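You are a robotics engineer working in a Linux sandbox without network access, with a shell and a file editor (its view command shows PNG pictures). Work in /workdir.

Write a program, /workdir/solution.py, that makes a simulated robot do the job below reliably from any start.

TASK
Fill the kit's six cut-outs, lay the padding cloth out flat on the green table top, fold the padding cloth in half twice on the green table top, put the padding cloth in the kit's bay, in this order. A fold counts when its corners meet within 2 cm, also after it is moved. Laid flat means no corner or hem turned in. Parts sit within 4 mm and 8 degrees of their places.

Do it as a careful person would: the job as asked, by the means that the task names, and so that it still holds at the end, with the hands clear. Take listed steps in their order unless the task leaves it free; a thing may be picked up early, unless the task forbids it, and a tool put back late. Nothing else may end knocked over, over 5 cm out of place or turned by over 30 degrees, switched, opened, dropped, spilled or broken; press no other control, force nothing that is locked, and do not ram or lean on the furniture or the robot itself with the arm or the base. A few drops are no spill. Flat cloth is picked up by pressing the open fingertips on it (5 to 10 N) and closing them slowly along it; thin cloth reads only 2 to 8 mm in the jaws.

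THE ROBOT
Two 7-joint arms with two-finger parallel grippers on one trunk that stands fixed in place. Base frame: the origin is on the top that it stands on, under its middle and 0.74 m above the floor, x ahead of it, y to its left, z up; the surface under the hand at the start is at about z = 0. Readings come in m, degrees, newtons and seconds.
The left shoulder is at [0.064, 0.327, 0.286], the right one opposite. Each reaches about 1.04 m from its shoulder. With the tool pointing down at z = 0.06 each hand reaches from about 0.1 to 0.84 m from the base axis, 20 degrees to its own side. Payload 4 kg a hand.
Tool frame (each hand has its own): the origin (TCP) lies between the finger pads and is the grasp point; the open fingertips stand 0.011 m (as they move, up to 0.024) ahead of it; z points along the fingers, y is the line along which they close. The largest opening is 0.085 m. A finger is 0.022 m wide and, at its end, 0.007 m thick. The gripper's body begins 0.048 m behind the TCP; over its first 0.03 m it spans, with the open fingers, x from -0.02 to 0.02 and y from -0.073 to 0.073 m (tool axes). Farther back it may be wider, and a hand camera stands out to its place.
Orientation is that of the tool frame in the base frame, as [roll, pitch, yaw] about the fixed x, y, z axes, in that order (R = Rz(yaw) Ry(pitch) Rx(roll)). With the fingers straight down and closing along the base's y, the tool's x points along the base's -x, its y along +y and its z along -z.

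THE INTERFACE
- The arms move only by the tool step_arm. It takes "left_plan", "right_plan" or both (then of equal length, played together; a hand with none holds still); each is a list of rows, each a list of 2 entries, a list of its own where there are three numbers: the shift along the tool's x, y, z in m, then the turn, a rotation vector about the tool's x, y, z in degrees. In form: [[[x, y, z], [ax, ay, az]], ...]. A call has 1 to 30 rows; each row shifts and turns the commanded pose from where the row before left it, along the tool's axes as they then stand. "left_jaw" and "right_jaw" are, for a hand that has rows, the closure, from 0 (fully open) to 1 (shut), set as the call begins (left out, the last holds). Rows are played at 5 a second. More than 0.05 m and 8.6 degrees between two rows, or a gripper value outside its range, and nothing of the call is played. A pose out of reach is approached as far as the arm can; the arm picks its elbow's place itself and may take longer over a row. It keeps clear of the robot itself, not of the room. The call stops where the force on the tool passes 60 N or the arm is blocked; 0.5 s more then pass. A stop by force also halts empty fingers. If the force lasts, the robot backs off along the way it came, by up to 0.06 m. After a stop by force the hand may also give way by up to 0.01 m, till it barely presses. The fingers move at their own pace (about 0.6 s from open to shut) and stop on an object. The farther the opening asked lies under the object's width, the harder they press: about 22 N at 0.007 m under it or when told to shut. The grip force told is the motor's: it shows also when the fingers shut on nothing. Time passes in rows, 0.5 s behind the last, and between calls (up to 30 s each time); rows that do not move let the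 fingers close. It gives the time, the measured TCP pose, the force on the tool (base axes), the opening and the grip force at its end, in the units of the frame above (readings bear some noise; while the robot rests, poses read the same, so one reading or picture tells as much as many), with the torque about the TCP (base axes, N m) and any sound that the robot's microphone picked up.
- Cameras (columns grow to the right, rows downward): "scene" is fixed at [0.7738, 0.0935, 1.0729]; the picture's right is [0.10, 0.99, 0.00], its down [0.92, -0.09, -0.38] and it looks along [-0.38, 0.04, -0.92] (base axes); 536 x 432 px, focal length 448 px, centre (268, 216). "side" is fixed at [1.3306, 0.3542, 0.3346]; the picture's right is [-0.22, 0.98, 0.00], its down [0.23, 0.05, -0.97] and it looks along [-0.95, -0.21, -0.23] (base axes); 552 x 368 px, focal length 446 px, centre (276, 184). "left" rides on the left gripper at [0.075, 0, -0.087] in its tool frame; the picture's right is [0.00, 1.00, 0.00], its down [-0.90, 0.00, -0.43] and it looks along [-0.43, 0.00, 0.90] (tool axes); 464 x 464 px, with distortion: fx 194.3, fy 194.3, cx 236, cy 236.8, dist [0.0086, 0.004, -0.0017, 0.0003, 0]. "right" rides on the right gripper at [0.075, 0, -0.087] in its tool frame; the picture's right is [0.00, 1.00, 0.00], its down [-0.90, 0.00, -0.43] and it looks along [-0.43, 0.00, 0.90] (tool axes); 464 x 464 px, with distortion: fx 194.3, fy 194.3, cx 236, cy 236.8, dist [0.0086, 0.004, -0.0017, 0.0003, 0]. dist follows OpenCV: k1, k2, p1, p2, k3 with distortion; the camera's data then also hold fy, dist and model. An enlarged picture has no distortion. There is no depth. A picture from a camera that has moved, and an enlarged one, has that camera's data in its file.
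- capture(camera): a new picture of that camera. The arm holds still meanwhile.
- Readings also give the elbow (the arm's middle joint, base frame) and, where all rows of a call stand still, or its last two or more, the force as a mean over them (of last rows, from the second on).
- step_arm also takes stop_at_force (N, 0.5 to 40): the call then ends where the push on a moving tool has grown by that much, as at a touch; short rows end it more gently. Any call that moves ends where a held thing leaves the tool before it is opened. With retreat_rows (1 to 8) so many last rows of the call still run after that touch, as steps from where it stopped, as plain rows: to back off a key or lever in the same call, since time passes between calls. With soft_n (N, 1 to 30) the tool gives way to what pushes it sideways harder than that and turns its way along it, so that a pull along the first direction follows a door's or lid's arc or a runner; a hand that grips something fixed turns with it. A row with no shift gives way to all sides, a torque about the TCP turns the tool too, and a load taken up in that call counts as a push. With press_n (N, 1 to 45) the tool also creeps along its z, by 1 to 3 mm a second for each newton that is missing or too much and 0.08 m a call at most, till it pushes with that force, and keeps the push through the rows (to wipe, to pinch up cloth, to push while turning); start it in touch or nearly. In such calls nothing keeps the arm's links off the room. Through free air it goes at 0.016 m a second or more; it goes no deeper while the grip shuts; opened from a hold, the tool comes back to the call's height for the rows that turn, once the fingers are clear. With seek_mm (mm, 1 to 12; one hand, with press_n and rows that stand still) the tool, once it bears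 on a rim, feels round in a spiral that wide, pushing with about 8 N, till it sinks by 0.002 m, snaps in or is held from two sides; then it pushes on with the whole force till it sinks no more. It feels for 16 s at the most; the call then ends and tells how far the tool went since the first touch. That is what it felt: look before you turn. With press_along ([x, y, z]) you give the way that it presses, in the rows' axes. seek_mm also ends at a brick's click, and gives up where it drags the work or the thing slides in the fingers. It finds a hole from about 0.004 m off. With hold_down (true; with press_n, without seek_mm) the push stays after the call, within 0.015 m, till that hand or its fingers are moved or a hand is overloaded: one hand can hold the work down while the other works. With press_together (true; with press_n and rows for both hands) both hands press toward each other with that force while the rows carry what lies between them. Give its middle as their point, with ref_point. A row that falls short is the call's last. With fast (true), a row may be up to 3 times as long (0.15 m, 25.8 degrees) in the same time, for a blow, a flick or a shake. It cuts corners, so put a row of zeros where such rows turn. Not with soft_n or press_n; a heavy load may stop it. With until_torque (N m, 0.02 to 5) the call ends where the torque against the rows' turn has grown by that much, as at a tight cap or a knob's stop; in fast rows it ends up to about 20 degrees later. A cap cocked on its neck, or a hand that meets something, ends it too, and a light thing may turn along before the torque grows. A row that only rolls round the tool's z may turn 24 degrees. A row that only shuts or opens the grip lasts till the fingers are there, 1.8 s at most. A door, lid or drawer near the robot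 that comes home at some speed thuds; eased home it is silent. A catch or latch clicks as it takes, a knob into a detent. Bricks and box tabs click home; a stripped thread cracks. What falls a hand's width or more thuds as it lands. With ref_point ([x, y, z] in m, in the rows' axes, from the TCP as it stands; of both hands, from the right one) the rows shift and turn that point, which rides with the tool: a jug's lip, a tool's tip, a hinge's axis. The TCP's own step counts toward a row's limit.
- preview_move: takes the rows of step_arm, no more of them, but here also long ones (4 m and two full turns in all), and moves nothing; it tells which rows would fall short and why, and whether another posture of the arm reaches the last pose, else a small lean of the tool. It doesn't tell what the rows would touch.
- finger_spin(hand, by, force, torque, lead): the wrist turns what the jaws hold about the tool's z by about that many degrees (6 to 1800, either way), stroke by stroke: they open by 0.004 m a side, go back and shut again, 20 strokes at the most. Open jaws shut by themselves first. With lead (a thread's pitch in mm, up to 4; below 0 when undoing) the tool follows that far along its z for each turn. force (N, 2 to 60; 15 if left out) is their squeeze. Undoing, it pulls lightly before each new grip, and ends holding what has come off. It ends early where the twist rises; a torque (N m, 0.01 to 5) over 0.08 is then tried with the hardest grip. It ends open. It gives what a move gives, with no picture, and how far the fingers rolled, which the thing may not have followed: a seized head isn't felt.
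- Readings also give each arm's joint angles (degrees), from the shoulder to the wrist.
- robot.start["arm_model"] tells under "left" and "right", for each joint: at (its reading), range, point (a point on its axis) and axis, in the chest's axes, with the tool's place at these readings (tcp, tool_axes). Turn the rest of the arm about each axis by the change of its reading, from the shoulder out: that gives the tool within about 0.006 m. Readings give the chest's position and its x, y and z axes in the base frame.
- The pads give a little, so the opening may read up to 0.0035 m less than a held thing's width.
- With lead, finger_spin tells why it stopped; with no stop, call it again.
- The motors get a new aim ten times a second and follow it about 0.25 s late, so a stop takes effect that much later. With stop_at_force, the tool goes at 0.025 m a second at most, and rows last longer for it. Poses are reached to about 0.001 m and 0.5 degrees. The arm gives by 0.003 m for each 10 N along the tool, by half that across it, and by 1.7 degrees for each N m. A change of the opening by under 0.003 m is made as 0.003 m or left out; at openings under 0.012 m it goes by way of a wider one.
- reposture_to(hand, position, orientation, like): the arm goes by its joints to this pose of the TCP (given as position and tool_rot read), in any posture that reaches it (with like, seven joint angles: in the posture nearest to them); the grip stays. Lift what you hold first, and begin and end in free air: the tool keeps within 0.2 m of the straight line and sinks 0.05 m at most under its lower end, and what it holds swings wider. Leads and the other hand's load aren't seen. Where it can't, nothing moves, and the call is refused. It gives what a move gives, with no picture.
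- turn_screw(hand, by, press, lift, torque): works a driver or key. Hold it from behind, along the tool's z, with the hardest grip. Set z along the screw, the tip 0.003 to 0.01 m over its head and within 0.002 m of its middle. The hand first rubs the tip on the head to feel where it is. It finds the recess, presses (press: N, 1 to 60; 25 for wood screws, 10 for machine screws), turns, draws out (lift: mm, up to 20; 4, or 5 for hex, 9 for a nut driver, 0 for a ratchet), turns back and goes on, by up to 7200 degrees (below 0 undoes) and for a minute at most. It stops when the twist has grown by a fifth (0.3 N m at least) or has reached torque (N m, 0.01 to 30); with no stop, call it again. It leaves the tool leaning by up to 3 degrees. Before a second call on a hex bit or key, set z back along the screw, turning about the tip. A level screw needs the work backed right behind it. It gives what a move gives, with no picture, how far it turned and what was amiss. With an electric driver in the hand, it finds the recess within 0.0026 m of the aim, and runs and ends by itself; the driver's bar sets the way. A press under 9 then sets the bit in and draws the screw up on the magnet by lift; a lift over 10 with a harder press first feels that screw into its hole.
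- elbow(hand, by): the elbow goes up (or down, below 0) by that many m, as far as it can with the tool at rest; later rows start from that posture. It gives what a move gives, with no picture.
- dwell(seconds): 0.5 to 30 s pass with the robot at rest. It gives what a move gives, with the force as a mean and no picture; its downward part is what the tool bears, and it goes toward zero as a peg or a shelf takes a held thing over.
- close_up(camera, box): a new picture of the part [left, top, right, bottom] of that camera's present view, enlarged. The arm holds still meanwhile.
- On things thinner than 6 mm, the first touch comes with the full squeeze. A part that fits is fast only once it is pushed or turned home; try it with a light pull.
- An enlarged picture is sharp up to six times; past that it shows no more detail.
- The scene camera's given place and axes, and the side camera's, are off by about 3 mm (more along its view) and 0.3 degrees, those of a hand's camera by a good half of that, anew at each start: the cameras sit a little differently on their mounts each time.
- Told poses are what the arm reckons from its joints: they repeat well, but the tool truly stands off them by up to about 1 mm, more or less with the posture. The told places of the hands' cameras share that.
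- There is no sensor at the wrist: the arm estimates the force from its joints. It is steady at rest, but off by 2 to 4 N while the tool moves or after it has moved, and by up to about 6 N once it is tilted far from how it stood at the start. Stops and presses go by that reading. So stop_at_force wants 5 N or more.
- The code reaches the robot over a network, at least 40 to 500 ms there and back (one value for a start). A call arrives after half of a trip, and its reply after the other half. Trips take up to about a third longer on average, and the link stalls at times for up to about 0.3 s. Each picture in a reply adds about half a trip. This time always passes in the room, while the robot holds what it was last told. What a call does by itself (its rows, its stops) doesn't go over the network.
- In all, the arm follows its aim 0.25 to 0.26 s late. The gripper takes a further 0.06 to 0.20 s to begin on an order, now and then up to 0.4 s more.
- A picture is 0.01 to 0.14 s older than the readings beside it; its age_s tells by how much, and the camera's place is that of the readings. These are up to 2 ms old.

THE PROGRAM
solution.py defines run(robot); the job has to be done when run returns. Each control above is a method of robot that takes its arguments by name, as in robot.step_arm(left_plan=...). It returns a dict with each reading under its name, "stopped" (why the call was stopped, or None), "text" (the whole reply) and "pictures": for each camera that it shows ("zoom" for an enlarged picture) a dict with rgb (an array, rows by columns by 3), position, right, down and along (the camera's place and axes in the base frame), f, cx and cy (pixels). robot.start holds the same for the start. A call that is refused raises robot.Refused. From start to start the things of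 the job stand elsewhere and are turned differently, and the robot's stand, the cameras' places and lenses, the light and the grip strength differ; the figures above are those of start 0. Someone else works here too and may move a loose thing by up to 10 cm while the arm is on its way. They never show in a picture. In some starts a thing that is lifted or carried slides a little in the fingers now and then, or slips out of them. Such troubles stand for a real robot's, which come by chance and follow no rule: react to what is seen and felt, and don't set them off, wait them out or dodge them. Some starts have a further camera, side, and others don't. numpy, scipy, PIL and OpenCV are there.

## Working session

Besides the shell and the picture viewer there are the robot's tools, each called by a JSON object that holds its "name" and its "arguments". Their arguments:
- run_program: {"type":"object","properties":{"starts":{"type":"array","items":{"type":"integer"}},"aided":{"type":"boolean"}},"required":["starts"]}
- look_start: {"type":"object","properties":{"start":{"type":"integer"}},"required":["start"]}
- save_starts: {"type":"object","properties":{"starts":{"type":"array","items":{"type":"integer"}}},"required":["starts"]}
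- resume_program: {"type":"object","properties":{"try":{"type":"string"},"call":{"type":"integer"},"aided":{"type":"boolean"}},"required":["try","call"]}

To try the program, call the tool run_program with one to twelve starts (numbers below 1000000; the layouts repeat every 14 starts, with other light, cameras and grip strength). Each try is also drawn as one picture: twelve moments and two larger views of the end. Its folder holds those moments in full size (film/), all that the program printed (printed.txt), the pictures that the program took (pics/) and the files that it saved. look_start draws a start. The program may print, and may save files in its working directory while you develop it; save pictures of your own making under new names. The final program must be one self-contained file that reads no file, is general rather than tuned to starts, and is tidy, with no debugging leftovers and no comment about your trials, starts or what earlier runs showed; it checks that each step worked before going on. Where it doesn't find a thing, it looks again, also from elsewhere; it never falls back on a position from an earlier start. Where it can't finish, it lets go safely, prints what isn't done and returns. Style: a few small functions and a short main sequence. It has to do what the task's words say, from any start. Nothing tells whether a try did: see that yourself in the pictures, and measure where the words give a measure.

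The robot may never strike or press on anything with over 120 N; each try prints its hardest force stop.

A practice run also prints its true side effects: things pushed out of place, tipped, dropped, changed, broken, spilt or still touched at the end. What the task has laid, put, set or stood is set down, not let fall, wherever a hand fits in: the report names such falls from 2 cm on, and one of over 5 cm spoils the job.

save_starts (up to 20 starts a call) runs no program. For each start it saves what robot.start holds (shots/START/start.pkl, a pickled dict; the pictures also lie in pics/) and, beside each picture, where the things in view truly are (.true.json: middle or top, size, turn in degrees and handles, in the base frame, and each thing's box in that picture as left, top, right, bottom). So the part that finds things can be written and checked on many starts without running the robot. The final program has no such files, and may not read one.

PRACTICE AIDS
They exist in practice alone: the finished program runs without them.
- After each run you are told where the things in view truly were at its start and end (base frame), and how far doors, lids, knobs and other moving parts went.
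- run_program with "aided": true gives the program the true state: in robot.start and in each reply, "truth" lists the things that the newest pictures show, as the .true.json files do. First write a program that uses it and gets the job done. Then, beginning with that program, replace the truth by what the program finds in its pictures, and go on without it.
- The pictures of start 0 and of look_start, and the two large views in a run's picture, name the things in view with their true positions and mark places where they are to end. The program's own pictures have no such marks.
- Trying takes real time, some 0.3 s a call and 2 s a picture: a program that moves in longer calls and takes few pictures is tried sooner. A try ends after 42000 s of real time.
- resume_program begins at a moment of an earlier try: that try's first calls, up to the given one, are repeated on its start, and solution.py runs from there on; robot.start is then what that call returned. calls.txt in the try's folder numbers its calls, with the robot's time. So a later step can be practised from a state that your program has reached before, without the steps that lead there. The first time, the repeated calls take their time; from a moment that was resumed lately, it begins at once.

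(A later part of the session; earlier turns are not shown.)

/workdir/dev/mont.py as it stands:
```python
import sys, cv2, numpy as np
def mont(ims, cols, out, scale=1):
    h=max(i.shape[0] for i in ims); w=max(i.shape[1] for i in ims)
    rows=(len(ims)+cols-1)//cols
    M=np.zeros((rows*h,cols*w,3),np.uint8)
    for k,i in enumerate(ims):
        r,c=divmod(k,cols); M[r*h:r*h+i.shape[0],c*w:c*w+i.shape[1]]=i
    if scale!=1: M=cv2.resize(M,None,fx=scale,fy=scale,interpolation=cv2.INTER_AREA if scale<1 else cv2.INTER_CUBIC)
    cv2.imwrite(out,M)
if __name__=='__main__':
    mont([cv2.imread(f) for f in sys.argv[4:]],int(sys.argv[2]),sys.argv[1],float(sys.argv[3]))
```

View /workdir/dev/m1.png

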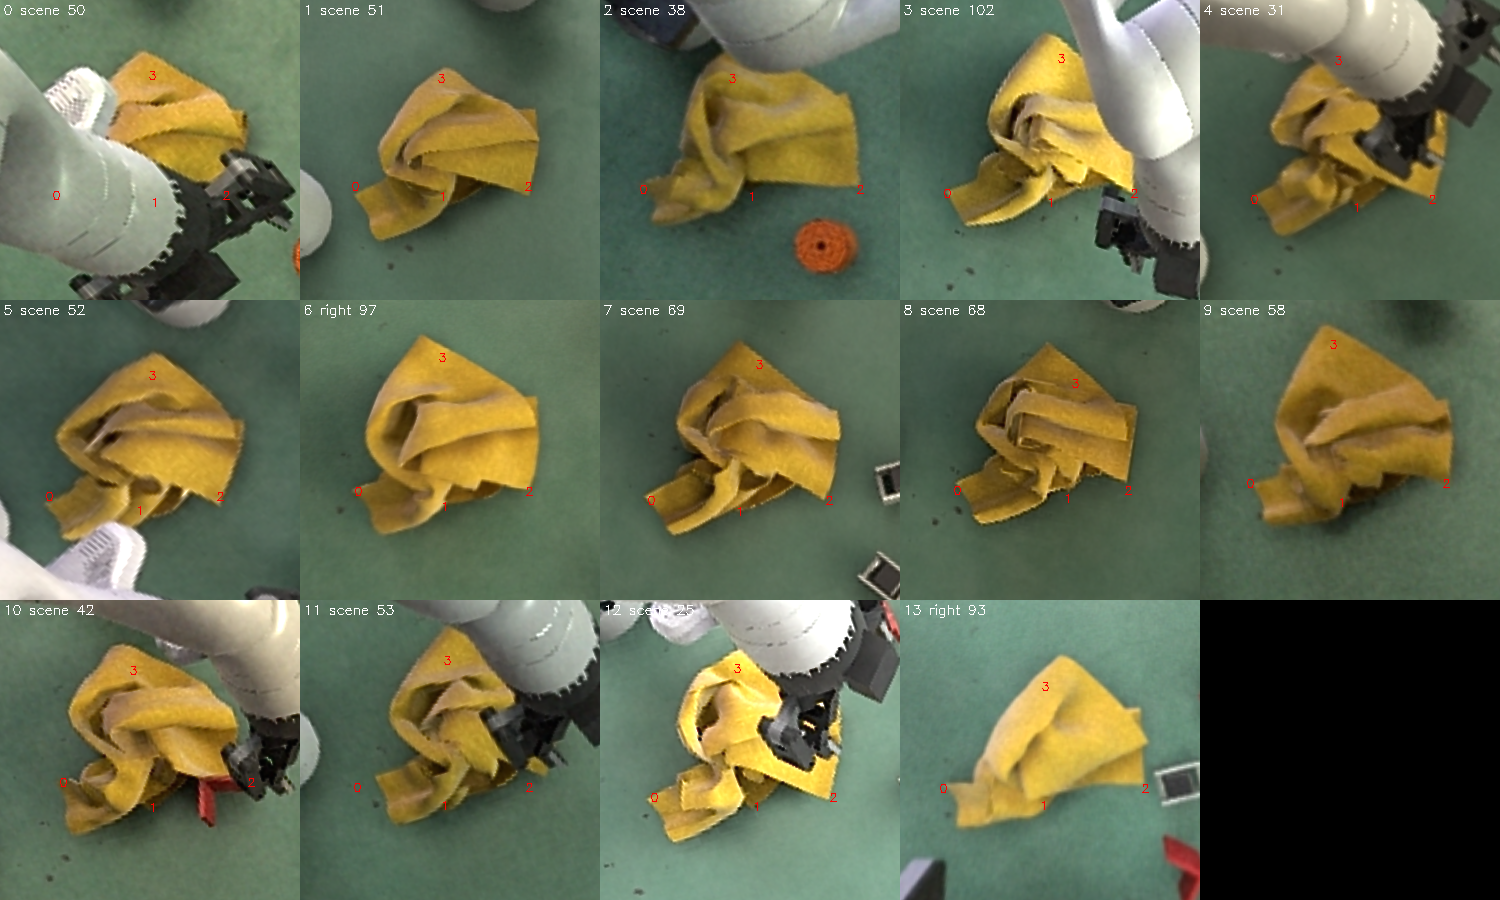

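```bash
cd /workdir && for r in 010 011 012 013 014 015 016 017 018 019 020 021 025 026; do echo "== $r"; head -c 300 runs/${r}_start0/printed.txt | head -2; ls runs/${r}_start0/pics | grep png | grep -v ^000 | tr '\n' ' '; echo; done 2>&1 | cut -c1-400; grep -v '^#' runs/026_start0/calls.txt | awk '{printf "%s:%s ",$1,substr($4,1,4)}' | cut -c1-1800
```

```text
== 010
Traceback (most recent call last):
067_scene.png 077_zoom.png 080_zoom.png 083_zoom.png 085_zoom.png 088_zoom.png 089_side.png 090_zoom.png 
== 011
094_side.png 095_zoom.png 098_scene.png 099_zoom.png 100_right.png 106_zoom.png 107_zoom.png 
== 012
099_zoom.png 104_side.png 105_zoom.png 107_zoom.png 111_zoom.png 115_scene.png 116_zoom.png 117_left.png 118_right.png 
== 013
109_zoom.png 112_zoom.png 118_zoom.png 119_zoom.png 122_side.png 123_zoom.png 126_zoom.png 127_left.png 128_right.png 
== 014
129_right.png 134_scene.png 135_zoom.png 137_zoom.png 
== 015
139_zoom.png 144_scene.png 145_zoom.png 147_zoom.png 152_zoom.png 156_side.png 157_zoom.png 159_zoom.png 
== 016
149_zoom.png 155_zoom.png 158_side.png 159_zoom.png 161_scene.png 162_zoom.png 163_zoom.png 
== 017
165_zoom.png 171_zoom.png 178_zoom.png 181_side.png 182_zoom.png 188_zoom.png 189_scene.png 190_zoom.png 
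== 018
150_zoom.png 159_zoom.png 164_zoom.png 169_zoom.png 174_zoom.png 182_zoom.png 187_zoom.png 192_zoom.png 197_zoom.png 
== 019
166_zoom.png 171_zoom.png 179_zoom.png 
== 020
172_zoom.png 180_zoom.png 183_side.png 184_zoom.png 189_zoom.png 190_scene.png 191_zoom.png 
== 021
192_zoom.png 199_scene.png 200_zoom.png 204_zoom.png 
== 025
222_side.png 227_zoom.png 230_zoom.png 232_zoom.png 
== 026
233_zoom.png 238_scene.png 239_zoom.png 243_zoom.png 
1:step 2:repo 3:repo 4:step 5:step 6:step 7:step 8:step 9:step 10:step 11:step 12:step 13:step 14:step 15:step 16:step 17:step 18:step 19:step 20:step 21:step 22:step 23:step 24:step 25:step 26:step 27:step 28:step 29:step 30:step 31:step 32:step 33:step 34:step 35:step 36:step 37:step 38:step 39:step 40:step 41:step 42:step 43:step 44:step 45:step 46:step 47:capt 48:step 49:step 50:step 51:step 52:step 53:step 54:step 55:clos 56:step 57:clos 58:step 59:step 60:clos 61:step 62:clos 63:step 64:clos 65:capt 66:clos 67:step 68:capt 69:clos 70:dwel 71:capt 72:clos 73:capt 74:step 75:step 76:step 77:step 78:clos 79:clos 80:step 81:clos 82:step 83:step 84:step 85:step 86:clos 87:clos 88:step 89:step 90:capt 91:clos 92:step 93:clos 94:capt 95:capt 96:step 97:step 98:step 99:capt 100:clos 101:step 102:clos 103:step 104:step 105:step 106:capt 107:clos 108:step 109:clos 110:step 111:step 112:step 113:step 114:clos 115:step 116:step 117:capt 118:clos 119:step 120:capt 121:clos 122:clos 123:step 124:step 125:step 126:step 127:clos 128:step 129:step 130:step 131:step 132:step 133:step 134:clos 135:step 136:step 137:capt 138:clos 139:step 140:step 141:step 142:clos 143:capt 144:clos 145:step 146:step 147:step 148:step 149:step 150:capt 151:clos 152:step 153:step 154:step 155:clos 156:step 157:clos 158:step 159:step 160:step 161:step 162:step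 163:clos 164:clos 165:step 166:step 167:step 168:capt 169:step 170:step 171:step 172:step 173:clos 174:step 175:clos 176:step 177:clos 178:step 179:step 180:step 181:capt 182:clos 183:step 184:step 185:step 186:clos 
```

```bash
cd /workdir/runs && python3 ../dev/mont.py ../dev/m1.png 5 0.6 010_start0/pics/0{77,85,88,90}_zoom.png 011_start0/pics/{095,099,107}_zoom.png 012_start0/pics/{105,111,116}_zoom.png 013_start0/pics/{112,123,126}_zoom.png 014_start0/pics/135_zoom.png 015_start0/pics/{145,157}_zoom.png 016_start0/pics/162_zoom.png 020_start0/pics/191_zoom.png 021_start0/pics/200_zoom.png 026_start0/pics/239_zoom.png; sed -n '/^def run/,$p' 012_start0/solution.py | head -30;  sed -n '/^def run/,$p' 015_start0/solution.py | head -30
```

```text
def run(robot):
    b=Bot(robot); t=time.time()
    yaw=210
    b.go(right=[([0.38,0.2,0.5],yaw),([0.38,0.2,0.41],yaw)],left=[([0.5,0.5,0.4],180),([0.5,0.5,0.4],180)],step=0.03,tail=4)
    b.go(right=[([0.38,-0.06,0.13],yaw),([0.38,-0.17,0.06],yaw)],step=0.02); C=cloth(b)
    K=look(b,'left',[0.38,0.15],0.25,150,0.15,'k1.png'); C=cloth(b)
    tip,d1,d2=corner(K,np.argmax(np.linalg.norm(K-[0.38,-0.17],axis=1))); log(tip,ang(d1),ang(d2))
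    p,y=hem('left',tip,d1,d2); log(p,y)
    pinch(b,{'left':(p,y)},snap=lambda:b.zoom('side',[*p,0.01],0.06))
    b.go(left=([0.3,0.2,0.33],y),right=([0.3,-0.12,0.33],yaw),step=0.03,tail=2)
    b.show('left');b.show('right')
    b.go(left=([0.3,0.25,0.33],y),right=([0.3,-0.2,0.33],yaw),step=0.004,kw=dict(stop_at_force=5))
    b.show('left');b.show('right')
    b.zoom('side',[0.3,0.03,0.22],0.25); cloth(b)
    L,R=b.pos('left'),b.pos('right')
    at=lambda x,z:dict(left=([x,L[1],z],y),right=([x,R[1],z],yaw))
    b.go(**at(0.22,0.27),step=0.02,tail=3)
    b.go(**at(0.40,0.07),step=0.02)
    b.go(**at(0.44,0.04),step=0.02)
    b.zoom('scene',[0.33,0.03,0.0],0.28); cloth(b)
    b.cap('left');b.cap('right')
    log(time.time()-t,b.r['time'])
def run(robot):
    b=Bot(robot); t=time.time()
    b.go(left=([0.5,0.5,0.35],180))
    b.go(right=[([0.37,0.0,0.3],None),([0.37,0.15,0.46],None),([0.37,0.27,0.46],None)],step=0.04,tail=2); cloth(b)
    b.go(right=[([0.37,0.15,0.36],None),([0.37,-0.05,0.31],None),([0.37,-0.18,0.18],None)],step=0.03); C=cloth(b)
    b.zoom('scene',[0.37,0.03,0.0],0.25)
    K=look(b,'left',[0.37,0.1],0.2,150,0.12,'k1.png'); C=cloth(b)
    tip,d1,d2=corner(K,np.argmax(K[:,1])); log(tip,ang(d1),ang(d2))
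    u=nrm(d1+d2); p=tip+0.028*u; y=fit('left',p,ang(u)+90,180)
    pinch(b,{'left':(p,y)},w=0.026)
    b.zoom('left',[*p,0],0.05)
    b.go(left=([*p,0.2],None),right=([0.37,-0.18,0.2],None),step=0.03)
    b.go(left=([0.3,0.23,0.33],fit('left',p,90,180)),right=([0.3,-0.12,0.33],None),step=0.03,tail=2); cloth(b)
    b.zoom('side',[0.3,0.03,0.22],0.25)
    b.show('left');b.show('right')
    b.go(left=([0.3,0.26,0.33],None),right=([0.3,-0.15,0.33],None),step=0.004,kw=dict(stop_at_force=5))
    b.show('left');b.show('right')
    b.zoom('side',[0.3,0.03,0.22],0.25); cloth(b)
    log(time.time()-t,b.r['time'])
```

View /workdir/dev/m1.png

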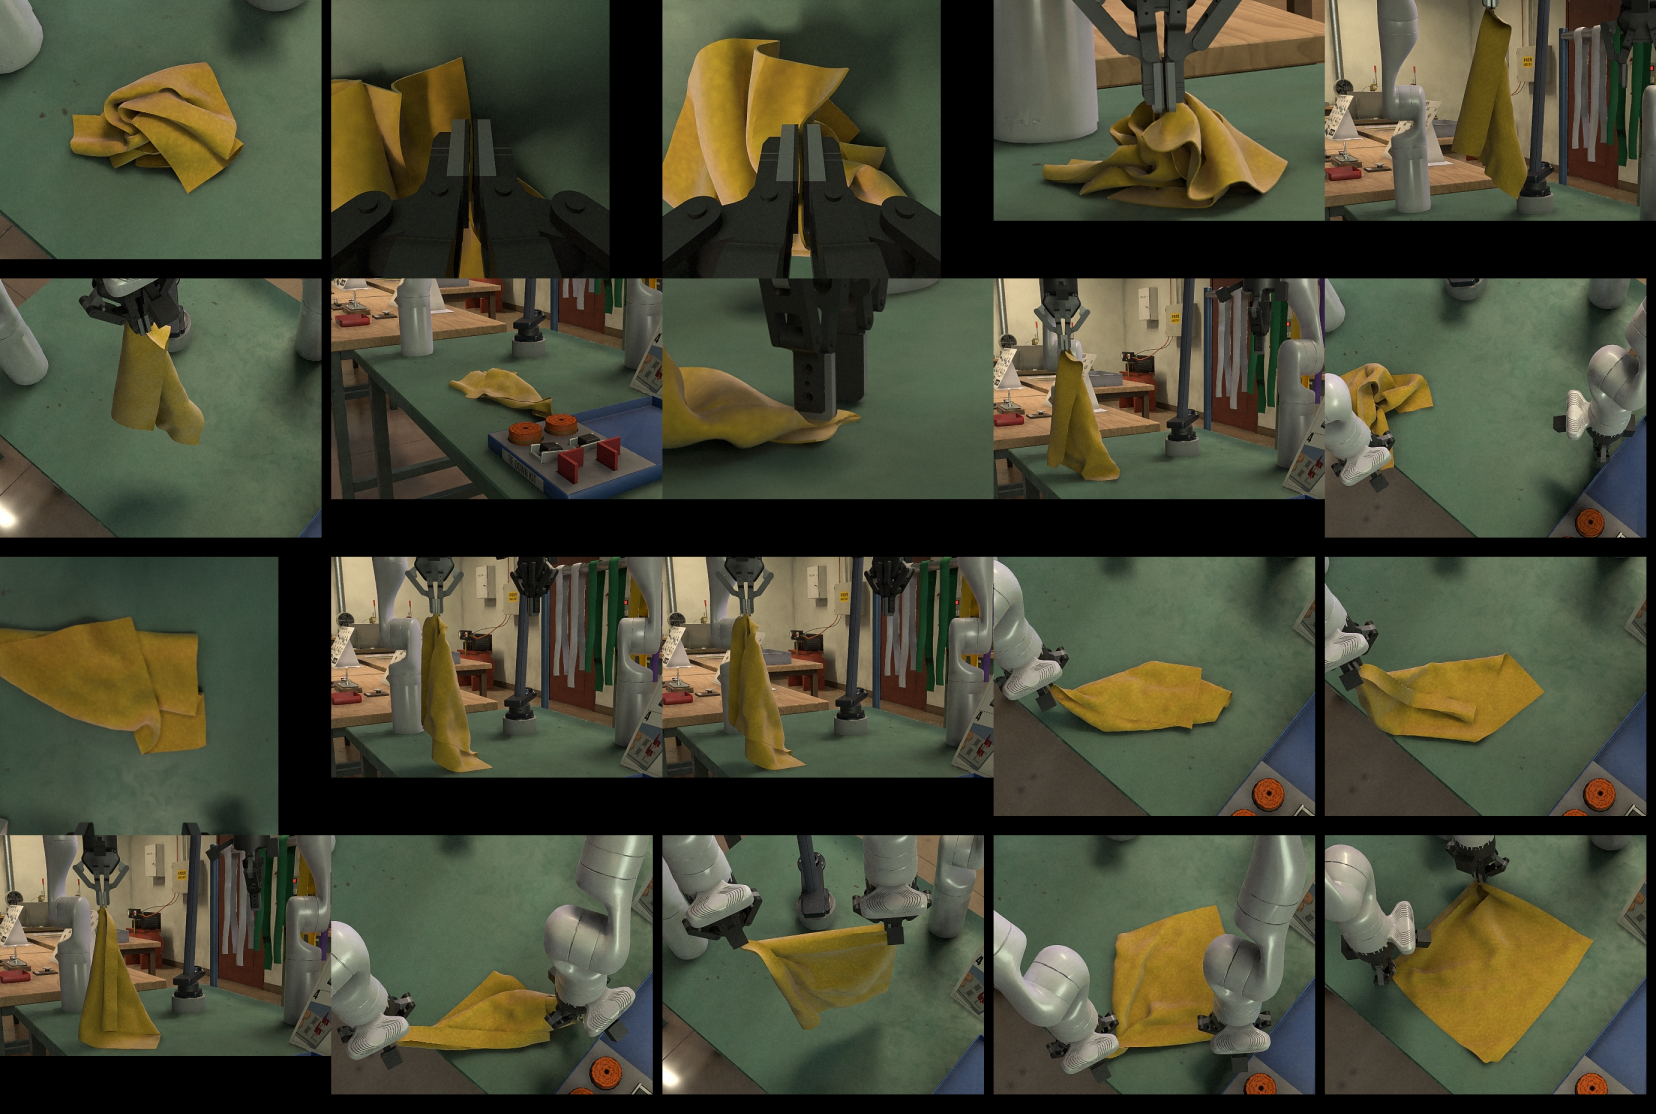

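```bash
cd /workdir && for r in 046 047 048; do tail -2 runs/${r}_start0/solution.py; cut -c1-170 runs/${r}_start0/log.txt; done
```

```text
    rig=Rig(robot); rig.park('left'); rig.park('right'); dev.snap(rig); dev.cl('start')
    relay(rig,'X',0.016)
  428 reposture left [128.1 -49.1 92.6 58.3 52.8 108.1 -11.4]
  441   # start (403 -34 4) (397 -337 1) (113 -362 1) (115 -69 23) open 0.92 top 0.023 sides [303 285 294 290] diag [438 390]
  460   pinched [[left 0.0032 3.5 0.0262] [right 0.0068 8 0.0264]]
  460   # pinched (387 -40 11) (383 -336 1) (125 -364 1) (132 -66 25) open 0.86 top 0.025 sides [296 259 299 258] diag [417 369]
  466   # hang (112 -49 317) (100 -334 290) (88 -376 61) (97 -86 40) open 0.13 top 0.319 sides [286 233 292 280] diag [416 353]
  472   # laid (392 -54 15) (390 -330 1) (182 -386 1) (160 -92 27) open 0.73 top 0.032 sides [277 215 296 235] diag [393 332]
  476   # opened (408 -52 1) (421 -323 1) (182 -387 1) (159 -93 27) open 0.76 top 0.032 sides [272 247 296 254] diag [404 350]
  478   # risen (409 -52 1) (421 -323 1) (182 -387 1) (159 -93 27) open 0.75 top 0.031 sides [271 247 296 254] diag [404 350]
  480    short left 0.0238 [0.5066 0.2015 0.3   ] None at [  0.4889   0.2064   0.2848 135.      -0.1414  -0.1414] [9.3 20.5 -9.6 85.8 3.7 74 25.7]
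  490   # end (409 -52 1) (421 -323 1) (182 -387 1) (159 -93 27) open 0.75 top 0.031 sides [271 247 296 254] diag [404 350]
    rig=Rig(robot); rig.park('left'); rig.park('right'); dev.snap(rig); dev.cl('start')
    relay(rig,'H',0.004)
  428 reposture left [128.1 -49.1 92.6 58.3 52.8 108.1 -11.4]
  441   # start (403 -34 4) (397 -337 1) (113 -362 1) (115 -69 23) open 0.92 top 0.023 sides [303 285 294 290] diag [438 390]
  460   pinched [[left 0.0029 22.2 0.0259] [right 0.0072 7 0.0259]]
  460   # pinched (407 -59 14) (401 -312 1) (112 -363 1) (115 -71 25) open 0.91 top 0.025 sides [253 293 293 293] diag [423 375]
  466   # hang (131 -78 319) (131 -296 295) (112 -346 44) (78 -59 61) open 0.21 top 0.321 sides [219 256 289 264] diag [384 337]
  472   # laid (409 -81 17) (417 -300 4) (150 -361 1) (127 -76 30) open 0.84 top 0.031 sides [220 274 287 282] diag [382 367]
  476   # opened (408 -46 15) (412 -316 1) (150 -361 1) (126 -78 30) open 0.9 top 0.03 sides [271 266 285 284] diag [407 374]
  477   # risen (408 -46 15) (412 -316 1) (150 -361 1) (126 -78 30) open 0.9 top 0.03 sides [271 266 285 284] diag [407 374]
  488   # end (408 -46 15) (412 -316 1) (150 -361 1) (126 -78 30) open 0.9 top 0.03 sides [271 266 285 284] diag [407 374]
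    rig.rise(['left'],0.12,step=0.02); dev.cl('lifted'); dev.snap(rig,'side',0.2)
    rig.rise(['left'],0.2,step=0.02); dev.cl('lifted'); dev.snap(rig,'side',0.2)
  474   # start (395 -35 5) (402 -337 1) (427 -344 15) (396 -52 3) open 0.49 top 0.017 sides [301 30 293 17] diag [310 284]
  482 z 0.0266 [-0.8 -0.3  3.1]
  482   # pressed (395 -35 5) (402 -337 1) (427 -344 15) (397 -51 3) open 0.49 top 0.017 sides [301 30 294 16] diag [310 286]
  484 z 0.0267 [ 0.1 -0.2  2.3]
  484   # slid (395 -16 4) (408 -319 1) (434 -325 16) (397 -30 3) open 0.5 top 0.016 sides [304 31 298 15] diag [312 289]
  485   # risen (395 -16 4) (408 -319 1) (434 -325 16) (396 -30 3) open 0.5 top 0.016 sides [304 31 298 14] diag [312 289]
  491 z 0.0268 [-1.2 -0.6  3.4]
  491   # pressed (395 -16 4) (409 -318 1) (431 -325 15) (396 -30 3) open 0.49 top 0.016 sides [303 28 298 14] diag [312 289]
  493 z 0.0267 [1.1 0.2 2.2]
  493   # slid (397 -19 4) (390 -319 1) (410 -330 16) (398 -33 3) open 0.49 top 0.017 sides [300 28 297 14] diag [311 286]
  494   # risen (397 -19 4) (391 -320 1) (416 -328 13) (398 -33 3) open 0.5 top 0.017 sides [301 29 296 14] diag [310 287]
  514   pinched [[left 0.0032 21.4 0.0264]]
  514   # pinched (398 -39 5) (390 -302 1) (416 -308 11) (397 -55 3) open 0.43 top 0.033 sides [263 29 253 16] diag [269 247]
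  516   # lifted (395 -86 5) (388 -241 1) (416 -244 1) (396 -105 3) open 0.27 top 0.112 sides [155 28 141 19] diag [159 137]
  520   # lifted (392 -161 12) (375 -172 55) (400 -198 49) (391 -161 39) open 0.08 top 0.195 sides [47 37 40 27] diag [53 25]
```

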